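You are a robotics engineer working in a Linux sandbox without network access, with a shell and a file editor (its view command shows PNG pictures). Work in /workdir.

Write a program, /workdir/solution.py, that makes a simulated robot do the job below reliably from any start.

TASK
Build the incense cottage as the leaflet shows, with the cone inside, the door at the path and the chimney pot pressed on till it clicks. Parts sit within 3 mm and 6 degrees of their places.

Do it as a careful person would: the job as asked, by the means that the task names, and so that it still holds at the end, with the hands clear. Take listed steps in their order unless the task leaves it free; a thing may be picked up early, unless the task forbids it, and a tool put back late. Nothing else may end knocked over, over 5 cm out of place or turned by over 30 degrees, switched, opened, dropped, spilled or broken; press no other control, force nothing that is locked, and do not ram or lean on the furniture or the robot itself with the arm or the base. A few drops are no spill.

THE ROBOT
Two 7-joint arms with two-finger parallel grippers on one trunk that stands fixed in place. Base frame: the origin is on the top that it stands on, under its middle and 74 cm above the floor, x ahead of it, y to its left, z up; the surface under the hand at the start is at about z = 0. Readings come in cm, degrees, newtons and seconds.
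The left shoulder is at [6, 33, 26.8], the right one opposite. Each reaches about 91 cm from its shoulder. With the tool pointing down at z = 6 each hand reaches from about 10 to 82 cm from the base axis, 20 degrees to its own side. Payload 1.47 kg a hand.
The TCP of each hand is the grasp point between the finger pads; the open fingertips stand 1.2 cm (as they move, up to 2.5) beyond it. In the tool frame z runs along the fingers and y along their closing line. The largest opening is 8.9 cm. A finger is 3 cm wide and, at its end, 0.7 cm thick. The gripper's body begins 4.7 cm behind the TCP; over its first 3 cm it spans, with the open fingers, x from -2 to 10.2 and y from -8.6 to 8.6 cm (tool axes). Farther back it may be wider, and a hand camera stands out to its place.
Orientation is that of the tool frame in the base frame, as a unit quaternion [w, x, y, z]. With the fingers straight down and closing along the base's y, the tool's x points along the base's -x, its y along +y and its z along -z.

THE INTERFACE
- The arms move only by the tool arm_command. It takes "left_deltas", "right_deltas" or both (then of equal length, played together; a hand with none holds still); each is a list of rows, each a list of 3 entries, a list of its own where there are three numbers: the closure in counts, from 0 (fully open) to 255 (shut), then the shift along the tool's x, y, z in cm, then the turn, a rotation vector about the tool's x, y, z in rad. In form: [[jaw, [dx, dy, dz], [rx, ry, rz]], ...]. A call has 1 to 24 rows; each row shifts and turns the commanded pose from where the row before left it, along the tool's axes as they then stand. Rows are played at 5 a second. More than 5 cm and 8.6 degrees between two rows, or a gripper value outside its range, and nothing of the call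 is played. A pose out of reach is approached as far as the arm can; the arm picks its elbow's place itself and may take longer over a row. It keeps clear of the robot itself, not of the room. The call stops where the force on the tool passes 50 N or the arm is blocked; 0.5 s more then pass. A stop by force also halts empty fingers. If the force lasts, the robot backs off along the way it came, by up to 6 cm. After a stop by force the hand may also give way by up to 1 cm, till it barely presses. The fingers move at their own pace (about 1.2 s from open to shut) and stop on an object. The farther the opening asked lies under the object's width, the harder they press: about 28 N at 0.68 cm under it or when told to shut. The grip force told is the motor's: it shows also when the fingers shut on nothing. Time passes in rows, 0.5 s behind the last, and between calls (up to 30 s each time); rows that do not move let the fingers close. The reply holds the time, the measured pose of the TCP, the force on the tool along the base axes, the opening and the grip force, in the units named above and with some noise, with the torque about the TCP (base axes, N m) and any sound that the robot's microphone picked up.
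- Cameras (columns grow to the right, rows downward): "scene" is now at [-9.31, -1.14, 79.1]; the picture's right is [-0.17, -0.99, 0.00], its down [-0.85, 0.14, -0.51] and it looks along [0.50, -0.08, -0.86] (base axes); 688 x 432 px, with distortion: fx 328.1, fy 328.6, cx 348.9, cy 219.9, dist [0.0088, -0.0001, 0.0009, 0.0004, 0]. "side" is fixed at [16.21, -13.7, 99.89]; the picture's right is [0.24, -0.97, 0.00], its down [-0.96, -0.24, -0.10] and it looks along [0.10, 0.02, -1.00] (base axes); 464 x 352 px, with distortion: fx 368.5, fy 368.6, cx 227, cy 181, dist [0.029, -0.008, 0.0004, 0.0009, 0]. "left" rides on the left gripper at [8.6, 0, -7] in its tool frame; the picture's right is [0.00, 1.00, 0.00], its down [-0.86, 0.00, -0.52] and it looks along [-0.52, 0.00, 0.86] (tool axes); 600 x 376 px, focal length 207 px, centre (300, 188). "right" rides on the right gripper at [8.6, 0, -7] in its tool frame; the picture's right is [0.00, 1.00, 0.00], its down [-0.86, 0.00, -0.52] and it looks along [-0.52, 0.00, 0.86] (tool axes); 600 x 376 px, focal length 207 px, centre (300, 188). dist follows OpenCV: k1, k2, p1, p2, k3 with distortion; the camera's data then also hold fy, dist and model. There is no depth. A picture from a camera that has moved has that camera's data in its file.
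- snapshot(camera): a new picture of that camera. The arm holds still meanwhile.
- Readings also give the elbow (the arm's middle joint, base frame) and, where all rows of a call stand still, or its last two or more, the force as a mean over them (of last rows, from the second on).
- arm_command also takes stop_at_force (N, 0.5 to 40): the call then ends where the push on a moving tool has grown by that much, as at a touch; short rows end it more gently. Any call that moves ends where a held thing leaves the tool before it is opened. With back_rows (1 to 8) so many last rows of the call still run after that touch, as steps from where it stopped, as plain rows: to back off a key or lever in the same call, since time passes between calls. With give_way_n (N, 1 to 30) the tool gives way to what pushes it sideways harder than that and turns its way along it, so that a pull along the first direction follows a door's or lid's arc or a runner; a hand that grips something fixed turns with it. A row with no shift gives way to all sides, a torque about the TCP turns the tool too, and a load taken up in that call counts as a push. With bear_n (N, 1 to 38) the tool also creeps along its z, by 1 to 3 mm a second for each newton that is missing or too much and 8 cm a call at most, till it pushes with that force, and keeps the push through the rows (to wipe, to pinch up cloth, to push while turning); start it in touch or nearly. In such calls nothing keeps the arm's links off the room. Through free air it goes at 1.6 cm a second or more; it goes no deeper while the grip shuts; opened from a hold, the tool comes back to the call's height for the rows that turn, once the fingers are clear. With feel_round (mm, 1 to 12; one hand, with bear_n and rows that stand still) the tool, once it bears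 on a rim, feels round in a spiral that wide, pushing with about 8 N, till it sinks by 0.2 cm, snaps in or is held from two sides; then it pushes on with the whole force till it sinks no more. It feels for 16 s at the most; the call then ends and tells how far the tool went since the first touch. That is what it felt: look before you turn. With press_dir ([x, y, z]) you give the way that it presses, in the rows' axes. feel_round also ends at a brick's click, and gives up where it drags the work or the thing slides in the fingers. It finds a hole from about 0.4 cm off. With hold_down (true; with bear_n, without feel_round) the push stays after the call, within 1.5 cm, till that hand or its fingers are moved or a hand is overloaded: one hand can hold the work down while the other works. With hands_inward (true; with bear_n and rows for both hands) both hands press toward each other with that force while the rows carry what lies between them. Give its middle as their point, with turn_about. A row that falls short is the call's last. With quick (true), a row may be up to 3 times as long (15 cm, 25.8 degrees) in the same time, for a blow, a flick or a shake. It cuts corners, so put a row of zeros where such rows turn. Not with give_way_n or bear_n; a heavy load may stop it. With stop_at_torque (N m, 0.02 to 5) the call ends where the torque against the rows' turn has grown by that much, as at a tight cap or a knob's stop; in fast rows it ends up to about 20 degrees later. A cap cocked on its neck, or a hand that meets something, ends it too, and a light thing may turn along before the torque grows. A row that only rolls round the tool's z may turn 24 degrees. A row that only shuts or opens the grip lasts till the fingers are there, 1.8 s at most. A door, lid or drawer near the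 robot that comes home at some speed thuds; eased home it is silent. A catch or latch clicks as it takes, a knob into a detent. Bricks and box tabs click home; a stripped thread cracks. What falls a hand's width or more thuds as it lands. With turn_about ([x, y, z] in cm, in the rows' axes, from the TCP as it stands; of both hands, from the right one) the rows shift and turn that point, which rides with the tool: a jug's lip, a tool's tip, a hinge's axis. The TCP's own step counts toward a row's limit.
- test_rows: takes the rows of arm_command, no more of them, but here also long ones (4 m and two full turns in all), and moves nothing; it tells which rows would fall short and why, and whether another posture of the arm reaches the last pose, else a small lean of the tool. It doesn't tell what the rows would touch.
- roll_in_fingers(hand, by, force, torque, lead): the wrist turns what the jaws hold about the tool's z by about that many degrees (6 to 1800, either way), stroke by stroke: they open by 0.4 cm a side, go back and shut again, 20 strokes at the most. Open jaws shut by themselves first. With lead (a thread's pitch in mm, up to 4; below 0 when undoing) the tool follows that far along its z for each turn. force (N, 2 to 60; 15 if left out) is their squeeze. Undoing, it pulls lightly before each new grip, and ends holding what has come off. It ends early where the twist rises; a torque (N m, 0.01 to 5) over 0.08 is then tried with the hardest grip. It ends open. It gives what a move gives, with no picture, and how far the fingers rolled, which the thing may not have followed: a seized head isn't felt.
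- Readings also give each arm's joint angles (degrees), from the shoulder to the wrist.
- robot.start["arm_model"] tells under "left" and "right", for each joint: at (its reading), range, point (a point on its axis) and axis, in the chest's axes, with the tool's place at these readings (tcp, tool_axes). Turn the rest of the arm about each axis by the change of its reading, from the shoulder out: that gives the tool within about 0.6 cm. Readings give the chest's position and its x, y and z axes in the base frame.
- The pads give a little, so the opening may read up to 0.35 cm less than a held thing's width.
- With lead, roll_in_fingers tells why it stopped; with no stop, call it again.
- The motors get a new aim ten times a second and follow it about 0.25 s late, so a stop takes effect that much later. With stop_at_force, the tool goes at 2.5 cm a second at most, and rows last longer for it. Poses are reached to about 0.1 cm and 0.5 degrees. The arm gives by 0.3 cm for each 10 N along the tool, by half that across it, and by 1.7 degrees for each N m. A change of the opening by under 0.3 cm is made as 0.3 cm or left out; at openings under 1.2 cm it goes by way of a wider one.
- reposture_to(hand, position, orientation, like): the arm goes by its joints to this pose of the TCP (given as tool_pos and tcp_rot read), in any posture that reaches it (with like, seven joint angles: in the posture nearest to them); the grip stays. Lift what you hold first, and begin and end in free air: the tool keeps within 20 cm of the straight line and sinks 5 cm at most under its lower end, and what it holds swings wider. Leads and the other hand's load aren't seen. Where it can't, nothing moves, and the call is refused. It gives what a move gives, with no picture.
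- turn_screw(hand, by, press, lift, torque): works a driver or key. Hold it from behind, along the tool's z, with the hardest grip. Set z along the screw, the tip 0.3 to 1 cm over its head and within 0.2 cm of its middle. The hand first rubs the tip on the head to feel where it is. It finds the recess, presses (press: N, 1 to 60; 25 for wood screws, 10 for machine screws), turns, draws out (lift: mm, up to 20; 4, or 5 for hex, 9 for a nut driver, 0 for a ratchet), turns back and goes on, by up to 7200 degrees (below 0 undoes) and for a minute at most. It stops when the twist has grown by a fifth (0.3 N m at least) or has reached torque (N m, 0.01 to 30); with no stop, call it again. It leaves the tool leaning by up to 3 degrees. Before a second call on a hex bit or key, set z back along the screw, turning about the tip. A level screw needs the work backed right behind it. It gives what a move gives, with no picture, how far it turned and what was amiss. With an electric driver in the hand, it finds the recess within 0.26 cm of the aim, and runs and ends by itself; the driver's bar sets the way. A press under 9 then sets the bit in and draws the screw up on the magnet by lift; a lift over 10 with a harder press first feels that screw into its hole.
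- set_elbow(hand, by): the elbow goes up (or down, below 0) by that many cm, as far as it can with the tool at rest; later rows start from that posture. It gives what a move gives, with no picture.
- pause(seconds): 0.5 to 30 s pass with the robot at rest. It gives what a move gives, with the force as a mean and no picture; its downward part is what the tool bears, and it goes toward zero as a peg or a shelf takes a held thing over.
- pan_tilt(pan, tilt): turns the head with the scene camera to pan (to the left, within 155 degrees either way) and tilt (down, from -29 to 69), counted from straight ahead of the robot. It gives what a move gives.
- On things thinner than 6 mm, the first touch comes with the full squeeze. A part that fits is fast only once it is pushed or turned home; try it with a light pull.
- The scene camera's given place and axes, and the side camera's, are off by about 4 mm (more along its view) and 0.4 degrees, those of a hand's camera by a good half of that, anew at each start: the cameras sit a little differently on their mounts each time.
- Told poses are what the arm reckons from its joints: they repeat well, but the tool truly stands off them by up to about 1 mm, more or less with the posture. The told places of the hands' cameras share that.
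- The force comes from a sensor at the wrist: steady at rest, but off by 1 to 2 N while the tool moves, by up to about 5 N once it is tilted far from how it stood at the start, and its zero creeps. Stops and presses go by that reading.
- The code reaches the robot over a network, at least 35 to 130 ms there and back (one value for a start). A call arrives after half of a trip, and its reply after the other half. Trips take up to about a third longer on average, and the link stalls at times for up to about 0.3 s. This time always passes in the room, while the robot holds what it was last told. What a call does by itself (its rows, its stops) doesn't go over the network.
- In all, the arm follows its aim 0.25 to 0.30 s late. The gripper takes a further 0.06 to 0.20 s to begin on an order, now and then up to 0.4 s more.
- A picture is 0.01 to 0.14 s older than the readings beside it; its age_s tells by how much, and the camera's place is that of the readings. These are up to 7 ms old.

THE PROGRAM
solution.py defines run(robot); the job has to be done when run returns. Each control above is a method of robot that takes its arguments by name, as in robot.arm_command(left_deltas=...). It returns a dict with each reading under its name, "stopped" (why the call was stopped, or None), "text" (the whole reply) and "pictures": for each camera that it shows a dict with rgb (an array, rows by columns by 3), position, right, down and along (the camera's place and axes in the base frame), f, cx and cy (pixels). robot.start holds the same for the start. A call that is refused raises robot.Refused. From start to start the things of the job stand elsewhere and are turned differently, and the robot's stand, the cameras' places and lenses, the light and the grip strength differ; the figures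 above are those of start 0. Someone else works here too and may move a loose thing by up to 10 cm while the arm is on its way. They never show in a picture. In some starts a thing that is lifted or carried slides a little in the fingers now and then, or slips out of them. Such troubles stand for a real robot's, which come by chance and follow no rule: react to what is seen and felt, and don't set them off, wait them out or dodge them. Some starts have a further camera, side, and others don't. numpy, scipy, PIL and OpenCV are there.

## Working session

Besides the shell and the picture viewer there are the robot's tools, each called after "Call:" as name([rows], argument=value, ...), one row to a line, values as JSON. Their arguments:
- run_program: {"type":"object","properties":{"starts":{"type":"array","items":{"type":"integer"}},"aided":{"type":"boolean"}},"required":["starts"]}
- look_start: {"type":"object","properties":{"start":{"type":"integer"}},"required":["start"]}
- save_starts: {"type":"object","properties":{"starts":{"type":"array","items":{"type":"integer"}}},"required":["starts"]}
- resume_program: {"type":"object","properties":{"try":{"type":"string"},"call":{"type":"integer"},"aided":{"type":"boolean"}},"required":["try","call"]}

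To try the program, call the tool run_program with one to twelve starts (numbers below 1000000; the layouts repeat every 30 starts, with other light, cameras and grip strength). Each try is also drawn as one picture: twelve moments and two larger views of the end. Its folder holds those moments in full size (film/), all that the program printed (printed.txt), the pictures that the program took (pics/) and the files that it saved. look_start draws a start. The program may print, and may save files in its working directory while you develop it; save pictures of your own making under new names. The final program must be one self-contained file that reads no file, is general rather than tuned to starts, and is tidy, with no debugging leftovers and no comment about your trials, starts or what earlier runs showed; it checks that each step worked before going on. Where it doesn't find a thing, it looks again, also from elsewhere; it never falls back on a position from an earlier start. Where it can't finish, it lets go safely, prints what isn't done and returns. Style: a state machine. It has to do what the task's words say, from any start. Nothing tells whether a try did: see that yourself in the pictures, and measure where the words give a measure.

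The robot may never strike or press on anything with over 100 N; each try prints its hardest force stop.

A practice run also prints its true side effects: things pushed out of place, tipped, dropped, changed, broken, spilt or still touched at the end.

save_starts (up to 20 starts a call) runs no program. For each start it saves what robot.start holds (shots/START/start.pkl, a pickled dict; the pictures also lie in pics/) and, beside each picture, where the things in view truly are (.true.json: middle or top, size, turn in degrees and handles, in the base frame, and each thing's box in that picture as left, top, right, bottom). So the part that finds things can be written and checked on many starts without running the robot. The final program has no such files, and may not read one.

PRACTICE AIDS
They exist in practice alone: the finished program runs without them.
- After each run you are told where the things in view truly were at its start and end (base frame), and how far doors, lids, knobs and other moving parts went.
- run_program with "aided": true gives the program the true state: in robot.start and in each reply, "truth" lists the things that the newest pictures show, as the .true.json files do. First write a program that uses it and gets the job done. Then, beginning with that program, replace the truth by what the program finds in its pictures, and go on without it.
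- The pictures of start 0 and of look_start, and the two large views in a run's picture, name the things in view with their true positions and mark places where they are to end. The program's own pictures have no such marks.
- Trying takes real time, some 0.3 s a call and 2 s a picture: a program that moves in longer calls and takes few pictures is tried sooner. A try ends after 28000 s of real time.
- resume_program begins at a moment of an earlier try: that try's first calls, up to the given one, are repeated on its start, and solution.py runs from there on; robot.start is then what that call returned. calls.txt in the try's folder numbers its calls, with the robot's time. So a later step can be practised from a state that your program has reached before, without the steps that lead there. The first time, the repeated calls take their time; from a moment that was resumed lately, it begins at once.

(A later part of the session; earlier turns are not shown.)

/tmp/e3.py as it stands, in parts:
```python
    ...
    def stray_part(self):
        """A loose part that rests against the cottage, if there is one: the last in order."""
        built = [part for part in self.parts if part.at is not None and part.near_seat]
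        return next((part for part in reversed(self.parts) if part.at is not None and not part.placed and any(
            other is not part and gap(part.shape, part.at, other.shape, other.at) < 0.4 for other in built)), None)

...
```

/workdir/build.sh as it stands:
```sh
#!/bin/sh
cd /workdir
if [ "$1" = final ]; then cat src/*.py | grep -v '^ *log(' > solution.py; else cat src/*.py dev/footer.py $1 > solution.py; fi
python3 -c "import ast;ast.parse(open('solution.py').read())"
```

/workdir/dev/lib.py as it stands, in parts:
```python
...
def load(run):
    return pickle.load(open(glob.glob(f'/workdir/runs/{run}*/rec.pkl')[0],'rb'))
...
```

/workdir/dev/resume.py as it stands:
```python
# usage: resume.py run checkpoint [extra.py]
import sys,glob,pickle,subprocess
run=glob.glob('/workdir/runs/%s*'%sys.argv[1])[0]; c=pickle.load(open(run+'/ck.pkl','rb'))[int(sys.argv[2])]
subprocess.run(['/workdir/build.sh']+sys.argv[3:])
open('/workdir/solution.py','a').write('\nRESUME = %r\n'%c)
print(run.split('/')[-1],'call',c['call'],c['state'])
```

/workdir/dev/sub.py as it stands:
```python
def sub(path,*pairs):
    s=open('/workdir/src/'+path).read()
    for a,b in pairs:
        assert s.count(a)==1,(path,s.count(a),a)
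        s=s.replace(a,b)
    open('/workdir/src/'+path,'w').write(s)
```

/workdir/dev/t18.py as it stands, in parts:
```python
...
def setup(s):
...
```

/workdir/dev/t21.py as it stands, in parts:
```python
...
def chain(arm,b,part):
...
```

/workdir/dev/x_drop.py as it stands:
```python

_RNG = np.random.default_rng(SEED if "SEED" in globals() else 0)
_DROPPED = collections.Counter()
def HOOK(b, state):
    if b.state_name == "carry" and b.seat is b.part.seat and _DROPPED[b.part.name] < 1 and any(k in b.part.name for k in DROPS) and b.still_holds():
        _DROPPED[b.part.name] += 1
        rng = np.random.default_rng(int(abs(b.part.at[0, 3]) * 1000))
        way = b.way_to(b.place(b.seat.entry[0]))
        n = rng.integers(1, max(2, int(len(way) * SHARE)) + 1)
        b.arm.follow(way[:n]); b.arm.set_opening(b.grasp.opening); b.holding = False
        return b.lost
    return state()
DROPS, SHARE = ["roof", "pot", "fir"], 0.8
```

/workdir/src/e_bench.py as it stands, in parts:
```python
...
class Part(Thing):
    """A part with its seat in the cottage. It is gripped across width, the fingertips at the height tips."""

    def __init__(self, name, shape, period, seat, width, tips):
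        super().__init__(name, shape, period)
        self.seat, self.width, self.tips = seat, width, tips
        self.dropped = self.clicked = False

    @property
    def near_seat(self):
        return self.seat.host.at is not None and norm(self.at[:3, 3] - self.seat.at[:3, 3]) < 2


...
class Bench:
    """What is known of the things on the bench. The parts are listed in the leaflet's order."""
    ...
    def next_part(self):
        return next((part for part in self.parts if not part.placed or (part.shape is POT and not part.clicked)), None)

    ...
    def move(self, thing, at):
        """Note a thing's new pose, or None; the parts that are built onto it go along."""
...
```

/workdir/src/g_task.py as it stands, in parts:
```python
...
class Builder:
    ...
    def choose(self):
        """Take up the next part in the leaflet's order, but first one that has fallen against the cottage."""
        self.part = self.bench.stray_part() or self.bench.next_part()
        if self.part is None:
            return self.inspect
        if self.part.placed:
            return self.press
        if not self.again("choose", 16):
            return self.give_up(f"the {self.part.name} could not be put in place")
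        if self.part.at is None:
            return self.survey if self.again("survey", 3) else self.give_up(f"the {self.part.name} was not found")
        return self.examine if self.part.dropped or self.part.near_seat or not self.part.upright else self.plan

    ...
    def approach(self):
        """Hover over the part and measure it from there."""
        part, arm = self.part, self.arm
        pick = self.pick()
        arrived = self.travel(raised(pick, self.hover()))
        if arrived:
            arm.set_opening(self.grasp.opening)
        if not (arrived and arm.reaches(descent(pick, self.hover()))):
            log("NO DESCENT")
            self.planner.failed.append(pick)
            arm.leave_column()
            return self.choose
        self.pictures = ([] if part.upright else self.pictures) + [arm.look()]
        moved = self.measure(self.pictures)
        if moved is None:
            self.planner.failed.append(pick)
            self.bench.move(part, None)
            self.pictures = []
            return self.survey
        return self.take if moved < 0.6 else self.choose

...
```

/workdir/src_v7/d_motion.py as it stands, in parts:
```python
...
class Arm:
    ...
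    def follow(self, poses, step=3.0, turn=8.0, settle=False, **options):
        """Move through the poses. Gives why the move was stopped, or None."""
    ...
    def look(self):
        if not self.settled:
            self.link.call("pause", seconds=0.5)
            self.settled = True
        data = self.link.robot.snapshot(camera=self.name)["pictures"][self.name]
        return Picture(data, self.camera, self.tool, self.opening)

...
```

```bash
cd /workdir && cat > dev/t31.py <<'EOF'
# t31.py run ck : recovery chain from a checkpoint
exec(open('/workdir/dev/fall.py').read().split("if __name__=='__main__':\n    F=")[0])
exec("def chain"+open('/workdir/dev/t21.py').read().split("def chain")[1].split("if __name__")[0])
c=pickle.load(open(glob.glob('runs/%s*/ck.pkl'%sys.argv[1])[0],'rb'))[int(sys.argv[2])]
arm,b=setup(0); b=Bench(); b.leaflet_foot=c['foot']
for t,(at,pl) in zip(b.things,c['things']): t.at=None if at is None else np.array(at); t.placed=bool(pl)
print('stray',b.stray_part() and b.stray_part().name,'next',b.next_part().name); t0=time.time()
print(chain(arm,b,b.stray_part() or b.next_part()),time.time()-t0)
EOF
timeout 200 python3 dev/t31.py 045_start67 67; timeout 200 python3 dev/t31.py 045_start72 66;  timeout 200 python3 dev/t31.py 045_start66 66
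```

```text
stray None next roof
['table-bed(6 38°>58°)', 'table(11 60°>62°)', 'seat'] 7.0075013637542725
stray roof next two-window wall
['table(3 16°>45°)', 'table(0 0°>0°)', 'table(0 0°>0°)', 'table(0 0°>0°)', 'table(0 0°>0°)', 'LOOP'] 1.3224246501922607
stray roof next two-window wall
['table(2 23°>36°)', 'table(0 0°>0°)', 'table(0 0°>0°)', 'table(0 0°>0°)', 'table(0 0°>0°)', 'LOOP'] 1.2718572616577148
```

```bash
cd /workdir && python3 dev/resume.py 045_start67 65
```

```text
045_start67 call 198 choose
```

Call:
resume_program(try="045_start67", call=198, aided=true)

```text
start 67: the program ran to its end; ended at 629 s after 164 calls; force stops 0; side effects: none; picture: runs/046_start67/film.png
truly, at the start (base frame, cm): cottage base middle [36.0, -12.0, 1.2], turned -90.0 degrees; door wall middle [33.2, 6.8, 4.9], turned -68.0 degrees; two-window wall middle [38.0, 8.8, 4.9], turned -68.0 degrees; end wall middle [37.5, -31.8, 4.9], turned -103.0 degrees; end wall middle [42.6, -32.9, 4.9], turned -103.0 degrees; tall fir middle [42.8, 10.8, 6.0], turned -68.0 degrees; short fir middle [32.4, -30.6, 4.5], turned -103.0 degrees; burner cup middle [18.1, -29.4, 1.1], turned 53.0 degrees; incense cone middle [18.6, -16.3, 1.7], turned 137.0 degrees; cottage roof middle [50.5, -8.0, 3.6], turned -90.0 degrees; chimney pot middle [51.2, -25.8, 1.3], turned -76.0 degrees; mould divider middle [40.4, -53.5, 4.7], turned -90.0 degrees; mould divider middle [35.8, -53.5, 4.7], turned -90.0 degrees; mould divider middle [31.2, -53.5, 4.7], turned -90.0 degrees; cottage leaflet middle [64.9, -12.0, 13.3], turned -90.0 degrees; mould divider middle [26.6, -53.5, 4.7], turned -90.0 degrees
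truly, at the end (base frame, cm): cottage base middle [36.0, -12.0, 1.2], turned -90.0 degrees; door wall middle [33.8, -8.8, 5.3], turned 90.0 degrees; two-window wall middle [40.9, -8.7, 5.3], turned 90.0 degrees; end wall middle [37.3, -4.0, 5.3], turned -180.0 degrees; end wall middle [37.4, -13.5, 5.3], turned 1.0 degrees; tall fir middle [40.0, -18.8, 6.4], turned -89.0 degrees; short fir middle [33.5, -19.6, 4.9], turned -90.0 degrees; burner cup middle [37.4, -8.8, 2.6], turned 46.0 degrees; cottage roof middle [37.4, -8.7, 12.0], turned 90.0 degrees; chimney pot middle [37.4, -8.7, 15.9], turned 116.0 degrees; panel rack middle [37.5, -31.8, 1.0], turned -103.0 degrees; cottage leaflet middle [65.4, -12.1, 13.3], turned -90.0 degrees; vanity slab middle [36.0, 49.0, 1.0], turned -90.0 degrees; wall rack middle [38.0, 8.8, 1.0], turned -68.0 degrees
1:examine roof; 5:STOP  the held thing left the tool; the comm; 5:TRAVEL FAILED stopped in row 18 (right hand); 6:lost roof; 6:LOST roof [ 32.61 -14.1   19.81]; 7:survey roof; 9:examine roof; 9:SET elbow [-4.79, -41.29, 53.3]; snap | cpu 43 real 262
```

```bash
cd /workdir && python3 dev/resume.py 045_start72 65
```

```text
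045_start72 call 195 choose
```

Call:
resume_program(try="045_start72", call=195, aided=true)

```text
start 72: the program ran to its end; ended at 1768 s after 794 calls; force stops 0; side effects: none; picture: runs/047_start72/film.png
truly, at the start (base frame, cm): cottage base middle [34.7, -13.3, 1.2], turned -95.0 degrees; door wall middle [29.9, 9.2, 4.9], turned -82.0 degrees; two-window wall middle [35.0, 9.9, 4.9], turned -82.0 degrees; end wall middle [27.1, -33.9, 4.9], turned -89.0 degrees; end wall middle [32.3, -33.8, 4.9], turned -89.0 degrees; tall fir middle [40.2, 10.6, 6.0], turned -82.0 degrees; short fir middle [21.9, -34.0, 4.5], turned -89.0 degrees; burner cup middle [19.7, -9.4, 1.1], turned 83.0 degrees; incense cone middle [14.9, -12.3, 1.7], turned 67.0 degrees; cottage roof middle [49.5, -13.4, 3.6], turned -92.0 degrees; chimney pot middle [49.3, -23.5, 1.3], turned 103.0 degrees; mould divider middle [40.4, -53.5, 4.7], turned -90.0 degrees; mould divider middle [35.8, -53.5, 4.7], turned -90.0 degrees; mould divider middle [31.2, -53.5, 4.7], turned -90.0 degrees; mould divider middle [26.6, -53.5, 4.7], turned -90.0 degrees; divider rack middle [33.5, -53.5, 1.0], turned -90.0 degrees
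truly, at the end (base frame, cm): cottage base middle [34.7, -13.3, 1.2], turned -95.0 degrees; door wall middle [32.8, -10.0, 5.3], turned -95.0 degrees; two-window wall middle [36.8, -5.5, 6.1], turned -5.0 degrees; end wall middle [36.0, -15.0, 5.3], turned -5.0 degrees; end wall middle [39.9, -10.8, 5.3], turned 84.0 degrees; tall fir middle [40.2, 10.6, 6.0], turned -82.0 degrees; short fir middle [21.7, -33.9, 4.5], turned -87.0 degrees; burner cup middle [36.3, -10.3, 2.6], turned 82.0 degrees; incense cone middle [36.4, -10.2, 4.7], turned 67.0 degrees; cottage roof middle [21.0, -10.4, 3.6], turned 85.0 degrees; chimney pot middle [49.3, -23.5, 1.3], turned 103.0 degrees; cottage leaflet middle [64.9, -12.0, 13.3], turned -90.0 degrees; wall rack middle [35.0, 9.9, 1.0], turned -82.0 degrees; vanity slab middle [36.0, 49.0, 1.0], turned -90.0 degrees; panel rack middle [26.9, -33.6, 1.0], turned -87.0 degrees
Not done: the outer end wall could not be put in place. Not in place: outer end wall, roof, chimney pot, short fir, tall fir.
1:examine roof; 11:examine outer end; 11:UNSEATED outer end wall 0.44 0.55 0.19 2.3; 14:TAKE FAILED stopped in row 7 (right hand): t; 15:survey outer end; 15:UNSEATED inner end wall 0.75 0.84 0.15 1.16; 17:examine inner end; 17:UNSEATED inner end wall 0.57 0.95 0.21 1.13; 32:survey outer end; 34:examine outer end; 41:settle outer end; 42:retry outer end; 45:settle outer end; 46:retry outer end; 49:settle outer end; 50:retry outer end; 53:settle outer end; 54:retry outer end; 57:settle outer end; 58:retry outer end; 61:settle outer end; 62:retry outer end; 65:settle outer end; 66:retry outer end; 69:settle outer end; 73:examine two-windo; 73:UNSEATED two-window wall 0.23 0.32 0.12 5.14; 74:survey two-windo; 76:examine two-windo; 93:UNSEATED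 outer end wall 0.45 0.7 0.25 5.04; 95:examine outer end; 95:UNSEATED outer end wall 0.46 0.55 0.19 6.25; 101:FELT [-0.32  0.2   0.72]; 102:settle oute | cpu 164 real 1395
```

```bash
cd /workdir && sed -n '/^#2 /,/^#16 /p' runs/046_start67/log.txt | grep -v "refit\|seat \|      " | cut -c1-170
```

```text
#2 364s/22/11 plan roof right
    option 6.1 table [ 15. -18.   4.] makeshift tilts 38 58 rolls 180.0 67.0
#3 364s/38/18 approach roof right
    picture 4 ([53.6, -6.6, 3.2], -173.0, 138, 'in tool', [-4.83, 3.23, 12.34])
#4 389s/44/18 take roof right
    picture 5 ([53.6, -6.6, 3.2], -173.0, 138, 'in tool', [-0.96, -0.15, 5.41])
    gripped 5.88 [-1.7, 0.0, 1.6] [-0.09   0.043  0.054]
#5 399s/51/19 carry roof right
    STOP  the held thing left the tool; the commanded pose is now the measured one
    TRAVEL FAILED stopped in row 18 (right hand): the held thing left the tool; the commanded pose is now the measured one 20.95328639327062 71.3727782070111
#6 404s/56/19 lost roof right
    LOST roof [ 32.61 -14.1   19.81]
#7 406s/59/19 survey roof right
    picture 6 ([19.5, -11.5, 3.6], 6.0, 0, 'in tool', [-20.48, -0.54, 29.41])
    picture 7 ([19.5, -11.5, 3.6], 6.0, 0, 'in tool', [-27.71, -14.88, 29.29])
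    picture 8 ([19.5, -11.5, 3.6], 6.0, 0, 'in tool', [-23.57, 5.47, 29.4])
    candidate roof 0.9 [ 19.6 -11.5   0.1]
    faces []
#8 426s/75/23 choose roof right
#9 426s/75/23 examine roof right
    SET elbow [-4.79, -41.29, 53.3]
    picture 9 ([19.5, -11.5, 3.6], 6.0, 0, 'in tool', [2.95, 0.09, 12.16])
    picture 10 ([19.5, -11.5, 3.6], 6.0, 0, 'in tool', [2.88, 0.02, 12.18])
    picture 11 ([19.5, -11.5, 3.6], 6.0, 0, 'in tool', [3.09, -0.13, 12.2])
    picture 12 ([19.5, -11.5, 3.6], 6.0, 0, 'in tool', [3.14, 0.06, 12.16])
    fallen roof 0.91 (array([ 19.4, -11.6,   3.6]), 0)
#10 449s/97/31 plan roof right
    option 0.0 base [37. -9.  9.]  tilts 0 0 rolls 129.0 233.0
#11 449s/101/31 approach roof right
    picture 13 ([19.5, -11.5, 3.6], 6.0, 0, 'in tool', [0.21, -0.18, 10.41])
#12 465s/107/32 take roof right
    picture 14 ([19.5, -11.5, 3.6], 6.0, 0, 'in tool', [0.11, -0.16, 3.32])
    gripped 2.6 [-1.0, -0.8, 2.3] [ 0.012 -0.024 -0.018]
#13 473s/112/32 carry roof right
#14 478s/117/32 align roof right
    picture 15 ([37.4, -8.6, 14.5], 90.0, 1, 'in tool', [0.19, 0.05, 3.27])
    in hand 0.86 [-0.04 -0.   -0.08] [0.4 0.  0. ]
#15 478s/118/33 insert roof right
    insert short [-0.02  0.05 -0.18] []
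#16 485s/124/33 release roof right
```

```bash
cd /workdir && sed -n '/^#7 /,/^#41 /p' runs/047_start72/log.txt | grep -v "refit rack\|refit base\|refit sh\|refit ta\|refit ch\|       " | cut -c1-150
```

```text
#7 387s/52/12 insert roof right
    insert short [-0.    0.06 -0.01] []
#8 394s/58/12 release roof right
#9 397s/59/12 verify roof right
    picture 7 ([18.1, -7.2, 3.6], 135.0, 0, 'in tool', [-4.93, 0.12, 7.71])
    picture 8 ([18.1, -7.2, 3.6], 135.0, 0, 'in tool', [3.12, 0.09, 11.05])
    refit roof 0.93 [0.01 0.06 0.02] 0.3
#10 406s/66/13 choose roof right
#11 406s/66/13 examine outer end wall right
    picture 9 ([36.8, -4.4, 5.5], -5.0, 19, 'in tool', [2.03, -0.59, 12.28])
    picture 10 ([36.8, -4.4, 5.5], -5.0, 19, 'in tool', [3.52, -0.98, 12.25])
    picture 11 ([36.8, -4.4, 5.5], -5.0, 19, 'in tool', [4.03, 0.33, 12.25])
    picture 12 ([36.8, -4.4, 5.5], -5.0, 19, 'in tool', [2.7, 1.11, 12.3])
    UNSEATED outer end wall 0.44 0.55 0.19 2.3
    fallen outer end wall 0.96 (array([36.8, -4.4,  5.6]), 19)
#12 424s/83/19 plan outer end wall right
    option 1.8 rack [ 32. -34.   2.] makeshift tilts 19 1 rolls 125.0 94.0
#13 424s/86/19 approach outer end wall right
    picture 13 ([36.8, -4.4, 5.5], -5.0, 19, 'in tool', [0.08, -2.27, 9.87])
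    refit outer end wall 0.96 [-0.   -0.02 -0.01] 0.3
#14 440s/92/19 take outer end wall right
    TAKE FAILED stopped in row 7 (right hand): the force on the tool changed by as much as was asked; the commanded pose now lies on the row's line, a
#15 444s/95/19 survey outer end wall right
    picture 14 ([35.9, -15.5, 5.3], -5.0, 9, 'in tool', [-4.15, 2.18, 27.73])
    picture 15 ([35.9, -15.5, 5.3], -5.0, 9, 'in tool', [-12.02, -20.55, 27.64])
    picture 16 ([36.9, -4.4, 5.5], -5.0, 20, 'in tool', [-4.8, 10.42, 27.49])
    refit two-window wall 0.79 [-0.2   0.03 -0.07] 0.5
    refit roof 0.92 [ 0.03  0.05 -0.05] 0.1
    seat door wall 0.85 0.89 0.1 0.36
    UNSEATED inner end wall 0.75 0.84 0.15 1.16
    seat incense cone 0.64 0.63 0.02 0.69
    candidate outer end wall 0.81 [ 38.6 -12.8   2.3]
    faces [array([-0., -0.,  0.])]
    refit outer end wall 0.78 [ 0.01 -0.02  0.06] 0.0
#16 463s/109/22 choose outer end wall right
#17 463s/109/22 examine inner end wall right
    picture 17 ([35.9, -15.5, 5.3], -5.0, 9, 'in tool', [2.99, -0.17, 12.05])
    picture 18 ([35.9, -15.5, 5.3], -5.0, 9, 'in tool', [3.14, -0.03, 12.03])
    picture 19 ([35.9, -15.5, 5.3], -5.0, 9, 'in tool', [2.96, 0.14, 12.02])
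    picture 20 ([35.9, -15.5, 5.3], -5.0, 9, 'in tool', [2.85, 0.08, 12.03])
    UNSEATED inner end wall 0.57 0.95 0.21 1.13
    fallen inner end wall 0.95 (array([ 35.8, -15.5,   5.4]), 9)
#18 486s/128/28 plan inner end wall right
    option 5.8 rack [30.  9.  2.] makeshift tilts 9 0 rolls 150.0 218.0
#19 486s/131/28 approach inner end wall right
    picture 21 ([35.9, -15.5, 5.3], -5.0, 9, 'in tool', [1.14, 1.17, 10.18])
    refit inner end wall 0.96 [-0.01 -0.01 -0.01] 0.1
#20 500s/136/29 take inner end wall right
    picture 22 ([35.9, -15.5, 5.3], -5.0, 9, 'in tool', [0.96, 0.04, 3.26])
    refit inner end wall 0.95 [ 0.    0.   -0.01] 0.0
    gripped 0.93 [0.4, -0.4, 0.5] [-0.098  0.005  0.003]
#21 508s/145/29 carry inner end wall right
#22 513s/154/29 align inner end wall right
    picture 23 ([30.0, 9.2, 7.0], 98.0, 0, 'in tool', [0.96, 0.07, 3.3])
    in hand 0.87 [-0.01 -0.   -0.02] [ 0.1  0.  -0. ]
#23 513s/155/29 insert inner end wall right
    insert short [-0.01  0.04  0.08] []
#24 520s/163/29 release inner end wall right
#25 523s/165/29 verify inner end wall right
    picture 24 ([29.9, 9.2, 4.9], 98.0, 0, 'in tool', [0.98, 0.13, 8.76])
    picture 25 ([29.9, 9.2, 4.9], 98.0, 0, 'in tool', [3.1, -0.05, 10.96])
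    refit inner end wall 0.91 [-0.    0.02  0.05] 0.2
#26 531s/170/29 choose inner end wall right
#27 531s/170/29 plan outer end wall right
    option 7.5 rack [ 32. -34.   2.] makeshift tilts 0 0 rolls 58.0 101.0
#28 531s/172/30 approach outer end wall right
    picture 26 ([36.9, -4.4, 5.5], -5.0, 19, 'in tool', [-12.25, 2.41, 9.95])
    refit outer end wall 0.53 [ 0.12  0.68 -0.  ] 0.0
#29 539s/176/30 choose outer end wall right
#30 539s/176/30 plan outer end wall right
    option 12.0 rack [ 32. -34.   2.] makeshift tilts 22 22 rolls 310.0 182.0
#31 539s/178/31 approach outer end wall right
    picture 27 ([36.9, -4.4, 5.5], -5.0, 19, 'in tool', [4.14, 7.51, 7.94])
    refit outer end wall 0.43 [-0.02 -0.31 -0.  ] 2.3
#32 552s/184/31 survey outer end wall right
    picture 28 ([36.9, -4.4, 5.5], -5.0, 19, 'in tool', [-3.21, -8.85, 27.52])
    picture 29 ([36.9, -4.4, 5.5], -5.0, 19, 'in tool', [-16.68, -30.72, 27.43])
    picture 30 ([29.9, 9.2, 4.9], 98.0, 0, 'in tool', [-1.58, -4.67, 28.05])
    refit two-window wall 0.71 [-0.43 -0.01  0.02] 4.6
    refit inner end wall 0.92 [ 0.11  0.05 -0.04] 1.0
    refit roof 0.92 [ 0.    0.01 -0.06] 0.1
    seat door wall 0.9 0.91 0.11 0.26
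    seat incense cone 0.75 0.79 0.06 0.66
    candidate outer end wall 0.68 [37.  -3.2  2.2]
    candidate outer end wall 0.67 [37.  -3.2  2.2]
    candidate outer end wall 0.69 [37.  -3.2  2.2]
    candidate outer end wall 0.5 [ 38.5 -13.6   2. ]
    candidate outer end wall 0.48 [34.1 -2.9  2.2]
    candidate outer end wall 0.46 [35.9 -4.1  2. ]
    candidate outer end wall 0.72 [ 38.3 -10.8   2.3]
    faces []
    fallen outer end wall 0.85 (array([ 38.7, -11.1,   4.8]), 89)
#33 575s/206/39 choose outer end wall right
#34 575s/206/39 examine outer end wall right
    picture 31 ([36.9, -4.4, 5.5], -5.0, 19, 'in tool', [-3.5, 2.48, 11.22])
    picture 32 ([36.9, -4.4, 5.5], -5.0, 19, 'in tool', [-0.09, -6.21, 11.27])
    picture 33 ([36.9, -4.4, 5.5], -5.0, 19, 'in tool', [8.84, -3.69, 11.29])
    picture 34 ([36.9, -4.4, 5.5], -5.0, 19, 'in tool', [7.06, 5.68, 11.32])
    fallen outer end wall 0.65 (array([ 39., -11.,   5.]), 90)
#35 602s/223/41 plan outer end wall right
    option 27.7 rack [ 32. -34.   2.]  tilts 45 45 rolls 265.0 237.0
#36 602s/225/42 approach outer end wall right
    picture 35 ([36.9, -4.4, 5.5], -5.0, 19, 'in tool', [1.02, -3.28, 13.54])
    refit outer end wall 0.72 [ 0.4  -0.02  0.08] 5.7
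#37 611s/229/42 take outer end wall right
    picture 36 ([36.9, -4.4, 5.5], -5.0, 19, 'in tool', [7.17, -3.11, 7.2])
    refit outer end wall 0.72 [-0.01 -0.01 -0.01] 0.1
    gripped 0.89 [-2.6, 0.4, 1.3] [-0.06  -0.031 -0.019]
#38 620s/236/42 carry outer end wall right
#39 626s/244/42 align outer end wall right
    picture 37 ([36.9, -4.4, 5.5], -5.0, 19, 'in tool', [23.96, 4.88, -16.26])
    in hand 0.61 [0.   0.06 0.02] [-0.  -0.  -0.3]
#40 626s/244/42 insert outer end wall right
    insert short [0.01 0.   1.87] []
#41 628s/247/42 settle outer end wall right
```

```bash
cd /workdir && sed -i 's/\.dropped/.doubtful/g' src/*.py && cat > /tmp/e4.py <<'EOF'
exec(open('/workdir/dev/sub.py').read())
sub('g_task.py',
("""        self.planner.failed.append(pick)
        self.bench.move(part, None)
        if arm.follow([over]):
""","""        self.planner.failed.append(pick)
        if blocked or moved is not None:
            part.doubtful = True
        else:
            self.bench.move(part, None)
        if arm.follow([over]):
"""))
sub('e_bench.py',
('''    """A part with its seat in the cottage. It is gripped across width, the fingertips at the height tips."""''',
'''    """A part with its seat in the cottage. It is gripped across width, the fingertips at the height tips.

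    A doubtful part has fallen or could not be taken, and needs a close look.
    """'''))
EOF
python3 /tmp/e4.py && sed -i 's/^DROPS, SHARE = .*/DROPS, SHARE = ["cup", "cone", "wall"], 0.8/' dev/x_drop.py && ./build.sh dev/x_drop.py && sed -n '/def examine/,/def plan/p;/def take/,/def carry/p' src/g_task.py
```

```text
    def examine(self):
        """Look from close by at a part that has fallen, or may have left its seat, to learn just how it lies."""
        part = self.part
        middle = carry(part.at, part.shape.middle)
        pictures = list(self.look_from(self.views_round(middle, middle[2] + 12)))
        if pictures and part.near_seat and self.bench.refit(self.bench.base, pictures) and self.bench.check_seat(part, pictures):
            return self.choose
        if pictures:
            self.bench.find_fallen(part, pictures, 2.5)
            part.doubtful = part.at is None
        self.pictures = pictures
        return self.survey if part.at is None else self.plan

    def plan(self):
    def take(self):
        """Go down round the part, measure it once more, grip it and lift it."""
        part, arm = self.part, self.arm
        pick = self.pick()
        over = raised(pick, self.rise(part.at))
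        stopped = (arm.follow([at_height(pick, arm.aim[2, 3]), raised(over, -1.5)], step=1.5)
                   or arm.follow([pick], step=0.4, settle=True, stop_at_force=6))
        blocked = stopped and apart(arm.tool, pick)[0] > 0.3
        moved = None if blocked else self.measure(self.pictures + [arm.look()])
        self.pictures = []
        if moved is not None and moved < 0.5:
            pick = at_height(self.pick(), arm.tool[2, 3] + 0.15) if stopped else self.pick()
            if apart(pick, arm.tool)[0] > 0.12:
                arm.follow([pick], step=0.2, settle=True, stop_at_force=6)
            self.gripped = self.in_hand = inverse(part.at) @ arm.tool
            arm.set_opening(0)
            log("gripped", arm.opening, arm.reading("ft_force"), (inverse(self.in_hand) @ self.grasp.tool)[:3, 3].round(3))
            if -0.45 < arm.opening - self.grasp.width < 0.25:
                self.holding, part.clicked = True, False
                self.tries[part, "insert"] = 0
                arm.follow([raised(arm.aim, 1.5)], step=0.5)
                return self.carry
            arm.set_opening(self.grasp.opening)
        log("TAKE FAILED", stopped, moved)
        self.planner.failed.append(pick)
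        if blocked or moved is not None:
            part.doubtful = True
        else:
            self.bench.move(part, None)
        if arm.follow([over]):
            arm.leave_column()
        return self.survey

    def carry(self):
```

Call:
run_program(starts=[73,74,75,76], aided=true)

```text
start 73: the program ran to its end; ended at 147 s after 76 calls; force stops 0; side effects: none; picture: runs/048_start73/film.png
truly, at the start (base frame, cm): cottage base middle [35.1, -10.9, 1.2], turned -87.0 degrees; door wall middle [30.4, 7.0, 4.9], turned -85.0 degrees; two-window wall middle [35.6, 7.5, 4.9], turned -85.0 degrees; end wall middle [29.8, -30.6, 4.9], turned -101.0 degrees; end wall middle [35.0, -31.6, 4.9], turned -101.0 degrees; tall fir middle [40.7, 8.0, 6.0], turned -85.0 degrees; short fir middle [24.7, -29.6, 4.5], turned -101.0 degrees; burner cup middle [19.6, 9.4, 1.1], turned 124.0 degrees; incense cone middle [20.4, 4.8, 1.7], turned 15.0 degrees; cottage roof middle [49.7, -8.0, 3.6], turned -91.0 degrees; chimney pot middle [49.8, -27.1, 1.3], turned -124.0 degrees; wall rack middle [35.6, 7.5, 1.0], turned -85.0 degrees; cottage leaflet middle [64.9, -12.0, 13.3], turned -90.0 degrees; mould divider middle [40.4, -53.5, 4.7], turned -90.0 degrees; mould divider middle [35.8, -53.5, 4.7], turned -90.0 degrees; mould divider middle [31.2, -53.5, 4.7], turned -90.0 degrees
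truly, at the end (base frame, cm): cottage base middle [35.1, -10.9, 1.2], turned -87.0 degrees; door wall middle [30.4, 7.1, 4.9], turned -85.0 degrees; two-window wall middle [35.6, 7.5, 4.9], turned -85.0 degrees; end wall middle [29.8, -30.6, 4.9], turned -101.0 degrees; end wall middle [35.0, -31.6, 4.9], turned -101.0 degrees; tall fir middle [40.7, 8.0, 6.0], turned -85.0 degrees; short fir middle [24.7, -29.6, 4.5], turned -101.0 degrees; burner cup middle [30.2, 1.0, 2.6], turned 142.0 degrees; incense cone middle [20.4, 4.8, 1.7], turned 15.0 degrees; cottage roof middle [49.7, -8.0, 3.6], turned -91.0 degrees; chimney pot middle [49.8, -27.1, 1.3], turned -124.0 degrees; wall rack middle [35.6, 7.5, 1.0], turned -85.0 degrees; vanity slab middle [36.0, 49.0, 1.0], turned -90.0 degrees; jar lid middle [33.5, 24.0, 1.7], turned -90.0 degrees; tumbler top middle [42.0, 24.0, 1.0], turned -90.0 degrees; cottage leaflet middle [64.9, -12.0, 13.3], turned -90.0 degrees
Not done: the hand cannot get at the burner cup. Not in place: burner cup, incense cone, two-window wall, outer end wall, inner end wall, door wall, roof, chimney pot, short fir, tall fir.
9:lost burner cu; 9:LOST burner cup [30.36  0.96 14.92]; 10:survey burner cu; 12:examine burner cu | cpu 30 real 124

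start 74: the program ran to its end; ended at 1152 s after 699 calls; force stops 0; side effects: none; picture: runs/048_start74/film.png
truly, at the start (base frame, cm): cottage base middle [35.3, -12.9, 1.2], turned -96.0 degrees; door wall middle [31.8, 12.1, 4.9], turned -112.0 degrees; two-window wall middle [36.6, 10.1, 4.9], turned -112.0 degrees; end wall middle [33.6, -32.6, 4.9], turned -95.0 degrees; end wall middle [38.8, -33.0, 4.9], turned -95.0 degrees; tall fir middle [41.5, 8.2, 6.0], turned -112.0 degrees; short fir middle [28.4, -32.2, 4.5], turned -95.0 degrees; burner cup middle [22.8, 6.0, 1.1], turned -88.0 degrees; incense cone middle [21.5, -28.5, 1.7], turned -105.0 degrees; cottage roof middle [50.2, -7.7, 3.6], turned -87.0 degrees; chimney pot middle [47.0, -34.8, 1.3], turned -118.0 degrees; cottage leaflet middle [64.9, -12.0, 13.3], turned -90.0 degrees; mould divider middle [35.8, -53.5, 4.7], turned -90.0 degrees; mould divider middle [40.4, -53.5, 4.7], turned -90.0 degrees; wall rack middle [36.6, 10.1, 1.0], turned -112.0 degrees; mould divider middle [31.2, -53.5, 4.7], turned -90.0 degrees
truly, at the end (base frame, cm): cottage base middle [35.3, -12.9, 1.2], turned -96.0 degrees; door wall middle [33.5, -9.5, 5.3], turned -95.0 degrees; two-window wall middle [40.6, -10.2, 5.3], turned -96.0 degrees; end wall middle [37.5, -5.1, 5.3], turned -6.0 degrees; end wall middle [36.6, -14.6, 5.3], turned -5.0 degrees; tall fir middle [38.7, -20.1, 6.4], turned 84.0 degrees; short fir middle [32.1, -20.3, 4.9], turned -95.0 degrees; burner cup middle [37.0, -9.9, 2.6], turned -69.0 degrees; incense cone middle [37.0, -9.8, 4.7], turned 91.0 degrees; cottage roof middle [37.1, -9.8, 12.0], turned 84.0 degrees; chimney pot middle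 [37.1, -9.8, 15.9], turned 161.0 degrees; panel rack middle [33.6, -32.6, 1.0], turned -95.0 degrees; cottage leaflet middle [64.9, -12.0, 13.3], turned -90.0 degrees; vanity slab middle [36.0, 49.0, 1.0], turned -90.0 degrees; wall rack middle [36.7, 10.2, 1.0], turned -112.0 degrees
9:lost burner cu; 9:LOST burner cup [22.79  6.05  7.45]; 10:survey burner cu; 12:examine burner cu; 26:lost incense c; 26:LOST incense cone [ 22.8  -27.68   9.06]; 27:survey incense c; 29:examine incense c; 39:examine incense c; 42:TAKE FAILED None 0.003997614385109369; 43:survey incense c; 45:examine incense c; thud; 68:lost two-windo; 68:LOST two-window wall [39.94 -1.14 20.11]; 69:survey two-windo; 71:examine two-windo; 85:lost outer end; 85:LOST outer end wall [ 38.79 -14.54  18.88]; 86:survey outer end; 88:examine outer end; 98:examine outer end; 121:lost inner end; 121:LOST inner end wall [ 38.34 -20.86  18.89]; 122:survey inner end; 124:examine inner end; thud; 138:lost door wall; 138:LOST door wall [31.69 12.09 18.84]; 139:survey door wall; 141:examine door wall; 162:TAKE FAILED None None; 163:survey chimney p; 163:UNTWIST [-87.3, 32.9, 136.8, 120.7, -22.0, 8; 171:settle chimney  | cpu 117 real 914

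start 75: the program ran to its end; ended at 1029 s after 617 calls; force stops 0; side effects: none; picture: runs/048_start75/film.png
truly, at the start (base frame, cm): cottage base middle [36.0, -12.0, 1.2], turned -90.0 degrees; door wall middle [29.5, 11.2, 4.9], turned -101.0 degrees; two-window wall middle [34.6, 10.2, 4.9], turned -101.0 degrees; end wall middle [38.8, -33.1, 4.9], turned -90.0 degrees; end wall middle [44.0, -33.0, 4.9], turned -90.0 degrees; tall fir middle [39.7, 9.2, 6.0], turned -101.0 degrees; short fir middle [33.6, -33.1, 4.5], turned -90.0 degrees; burner cup middle [21.0, -11.6, 1.1], turned 138.0 degrees; incense cone middle [27.2, 1.1, 1.7], turned -102.0 degrees; cottage roof middle [50.5, -8.0, 3.6], turned -90.0 degrees; chimney pot middle [50.1, -21.4, 1.3], turned -146.0 degrees; mould divider middle [40.4, -53.5, 4.7], turned -90.0 degrees; cottage leaflet middle [64.9, -12.0, 13.3], turned -90.0 degrees; mould divider middle [35.8, -53.5, 4.7], turned -90.0 degrees; mould divider middle [31.2, -53.5, 4.7], turned -90.0 degrees; panel rack middle [38.8, -33.1, 1.0], turned -90.0 degrees
truly, at the end (base frame, cm): cottage base middle [36.0, -12.0, 1.2], turned -90.0 degrees; door wall middle [33.8, -8.7, 5.3], turned 90.0 degrees; two-window wall middle [41.0, -8.7, 5.3], turned 90.0 degrees; end wall middle [37.4, -4.0, 5.3], turned 0.0 degrees; end wall middle [37.4, -13.5, 5.3], turned 0.0 degrees; tall fir middle [40.1, -18.7, 6.4], turned 90.0 degrees; short fir middle [33.5, -19.6, 4.9], turned -90.0 degrees; burner cup middle [37.4, -8.8, 2.6], turned 133.0 degrees; incense cone middle [37.5, -8.8, 4.7], turned -85.0 degrees; cottage roof middle [37.6, -8.7, 12.0], turned 90.0 degrees; chimney pot middle [37.6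, -8.7, 15.9], turned -146.0 degrees; cottage leaflet middle [64.9, -12.0, 13.3], turned -90.0 degrees; panel rack middle [38.7, -33.1, 1.0], turned -90.0 degrees; vanity slab middle [36.0, 49.0, 1.0], turned -90.0 degrees; wall rack middle [34.6, 10.3, 1.0], turned -102.0 degrees
9:lost burner cu; 9:LOST burner cup [ 20.97 -11.61   7.41]; 10:survey burner cu; 12:examine burner cu; 26:lost incense c; 26:LOST incense cone [31.02 -1.88  8.84]; 27:survey incense c; 29:examine incense c; thud; 43:lost two-windo; 43:LOST two-window wall [37.18  5.3  20.15]; 44:survey two-windo; 46:examine two-windo; thud; 60:lost outer end; 60:LOST outer end wall [ 41.23 -21.71  18.89]; 61:survey outer end; 63:examine outer end; 73:examine outer end; 81:UNTWIST [57.3, -23.1, -18.2, 121.4, -7.0, 80; 88:FELT [ 0.07 -0.02  0.01]; thud; 96:lost inner end; 96:LOST inner end wall [ 42.51 -24.58  18.9 ]; 97:survey inner end; 99:examine inner end; 114:FELT [ 0.03  0.05 -0.02]; 122:lost door wall; 122:LOST door wall [29.84 10.2  18.9 ]; 123:survey door wall; 125:examine door wall; 150:settle chimney p; 151:retry chimney p; snap; 168:examine tall fir | cpu 122 real 862

start 76: the program ran to its end; ended at 894 s after 491 calls; force stops 0; side effects: none; picture: runs/048_start76/film.png
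truly, at the start (base frame, cm): cottage base middle [28.2, -18.4, 1.2], turned -93.0 degrees; door wall middle [15.4, 1.6, 4.9], turned -99.0 degrees; two-window wall middle [20.5, 0.7, 4.9], turned -99.0 degrees; end wall middle [31.0, -37.5, 4.9], turned -87.0 degrees; end wall middle [36.2, -37.2, 4.9], turned -87.0 degrees; tall fir middle [25.6, -0.1, 6.0], turned -99.0 degrees; short fir middle [25.8, -37.7, 4.5], turned -87.0 degrees; burner cup middle [11.9, -26.1, 1.1], turned -163.0 degrees; incense cone middle [10.0, -18.0, 1.7], turned -136.0 degrees; cottage roof middle [44.0, -13.7, 3.6], turned -106.0 degrees; chimney pot middle [42.4, -30.8, 1.3], turned 23.0 degrees; mould divider middle [35.4, -58.5, 4.7], turned -90.0 degrees; mould divider middle [30.8, -58.5, 4.7], turned -90.0 degrees; mould divider middle [26.2, -58.5, 4.7], turned -90.0 degrees; cottage leaflet middle [59.9, -17.0, 13.3], turned -90.0 degrees; mould divider middle [21.6, -58.5, 4.7], turned -90.0 degrees
truly, at the end (base frame, cm): cottage base middle [28.2, -18.5, 1.2], turned -93.0 degrees; door wall middle [15.4, 1.6, 4.9], turned -99.0 degrees; two-window wall middle [20.5, 0.7, 4.9], turned -99.0 degrees; end wall middle [31.0, -37.5, 4.9], turned -87.0 degrees; end wall middle [36.2, -37.2, 4.9], turned -87.0 degrees; tall fir middle [25.6, -0.1, 6.0], turned -99.0 degrees; short fir middle [25.8, -37.7, 4.5], turned -87.0 degrees; burner cup middle [29.9, -15.5, 2.6], turned 106.0 degrees; incense cone middle [37.3, -24.9, 0.6], turned -99.0 degrees; cottage roof middle [44.0, -13.7, 3.6], turned -106.0 degrees; chimney pot middle [42.4, -30.8, 1.3], turned 23.0 degrees; cottage leaflet middle [59.9, -17.0, 13.3], turned -90.0 degrees; panel rack middle [31.0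, -37.5, 1.0], turned -87.0 degrees; vanity slab middle [31.0, 44.0, 1.0], turned -90.0 degrees; mould divider middle [35.4, -58.5, 4.7], turned -90.0 degrees; mould divider middle [30.8, -58.5, 4.7], turned -90.0 degrees
Not done: the hand cannot get at the incense cone. Not in place: incense cone, two-window wall, outer end wall, inner end wall, door wall, roof, chimney pot, short fir, tall fir.
7:SHORT 2.56 0.1; 7:TAKE FAILED fell short None; 8:survey burner cu; 8:UNTWIST [111.5, -46.1, -51.6, 120.1, -34.6, ; 10:examine burner cu; 20:examine burner cu; 20:ELBOW 32.61 [10.32, -6.76, 13.16]; 20:SET elbow [-5.91, -42.79, 52.3]; 25:lost burner cu; 25:LOST burner cup [15.74 -9.63  7.68]; 26:survey burner cu; 26:UNTWIST [57.0, -23.3, -17.8, 121.7, -6.9, 80; 28:examine burner cu; 28:SET elbow [-3.1, -41.79, 53.81]; 34:FELT [-0.27  0.05  0.03]; 42:lost incense c; 42:LOST incense cone [ 14.93 -16.67   9.07]; 43:survey incense c; 43:UNTWIST [56.2, -23.3, -17.4, 122.0, -6.6, 80; 45:examine incense c; 45:SET elbow [-3.99, -41.29, 53.59]; 55:examine incense c; 58:TAKE FAILED None 0.012554167661417202; 59:survey incense c; 61:examine incense c; 64:STOP  the held thing left the tool; the comm; 64:TAKE FAILED None 0.0251050871665435; 65:survey incense c; 67:examine incense c; 69:DRAG [ 37.3 -2 | cpu 123 real 665
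```

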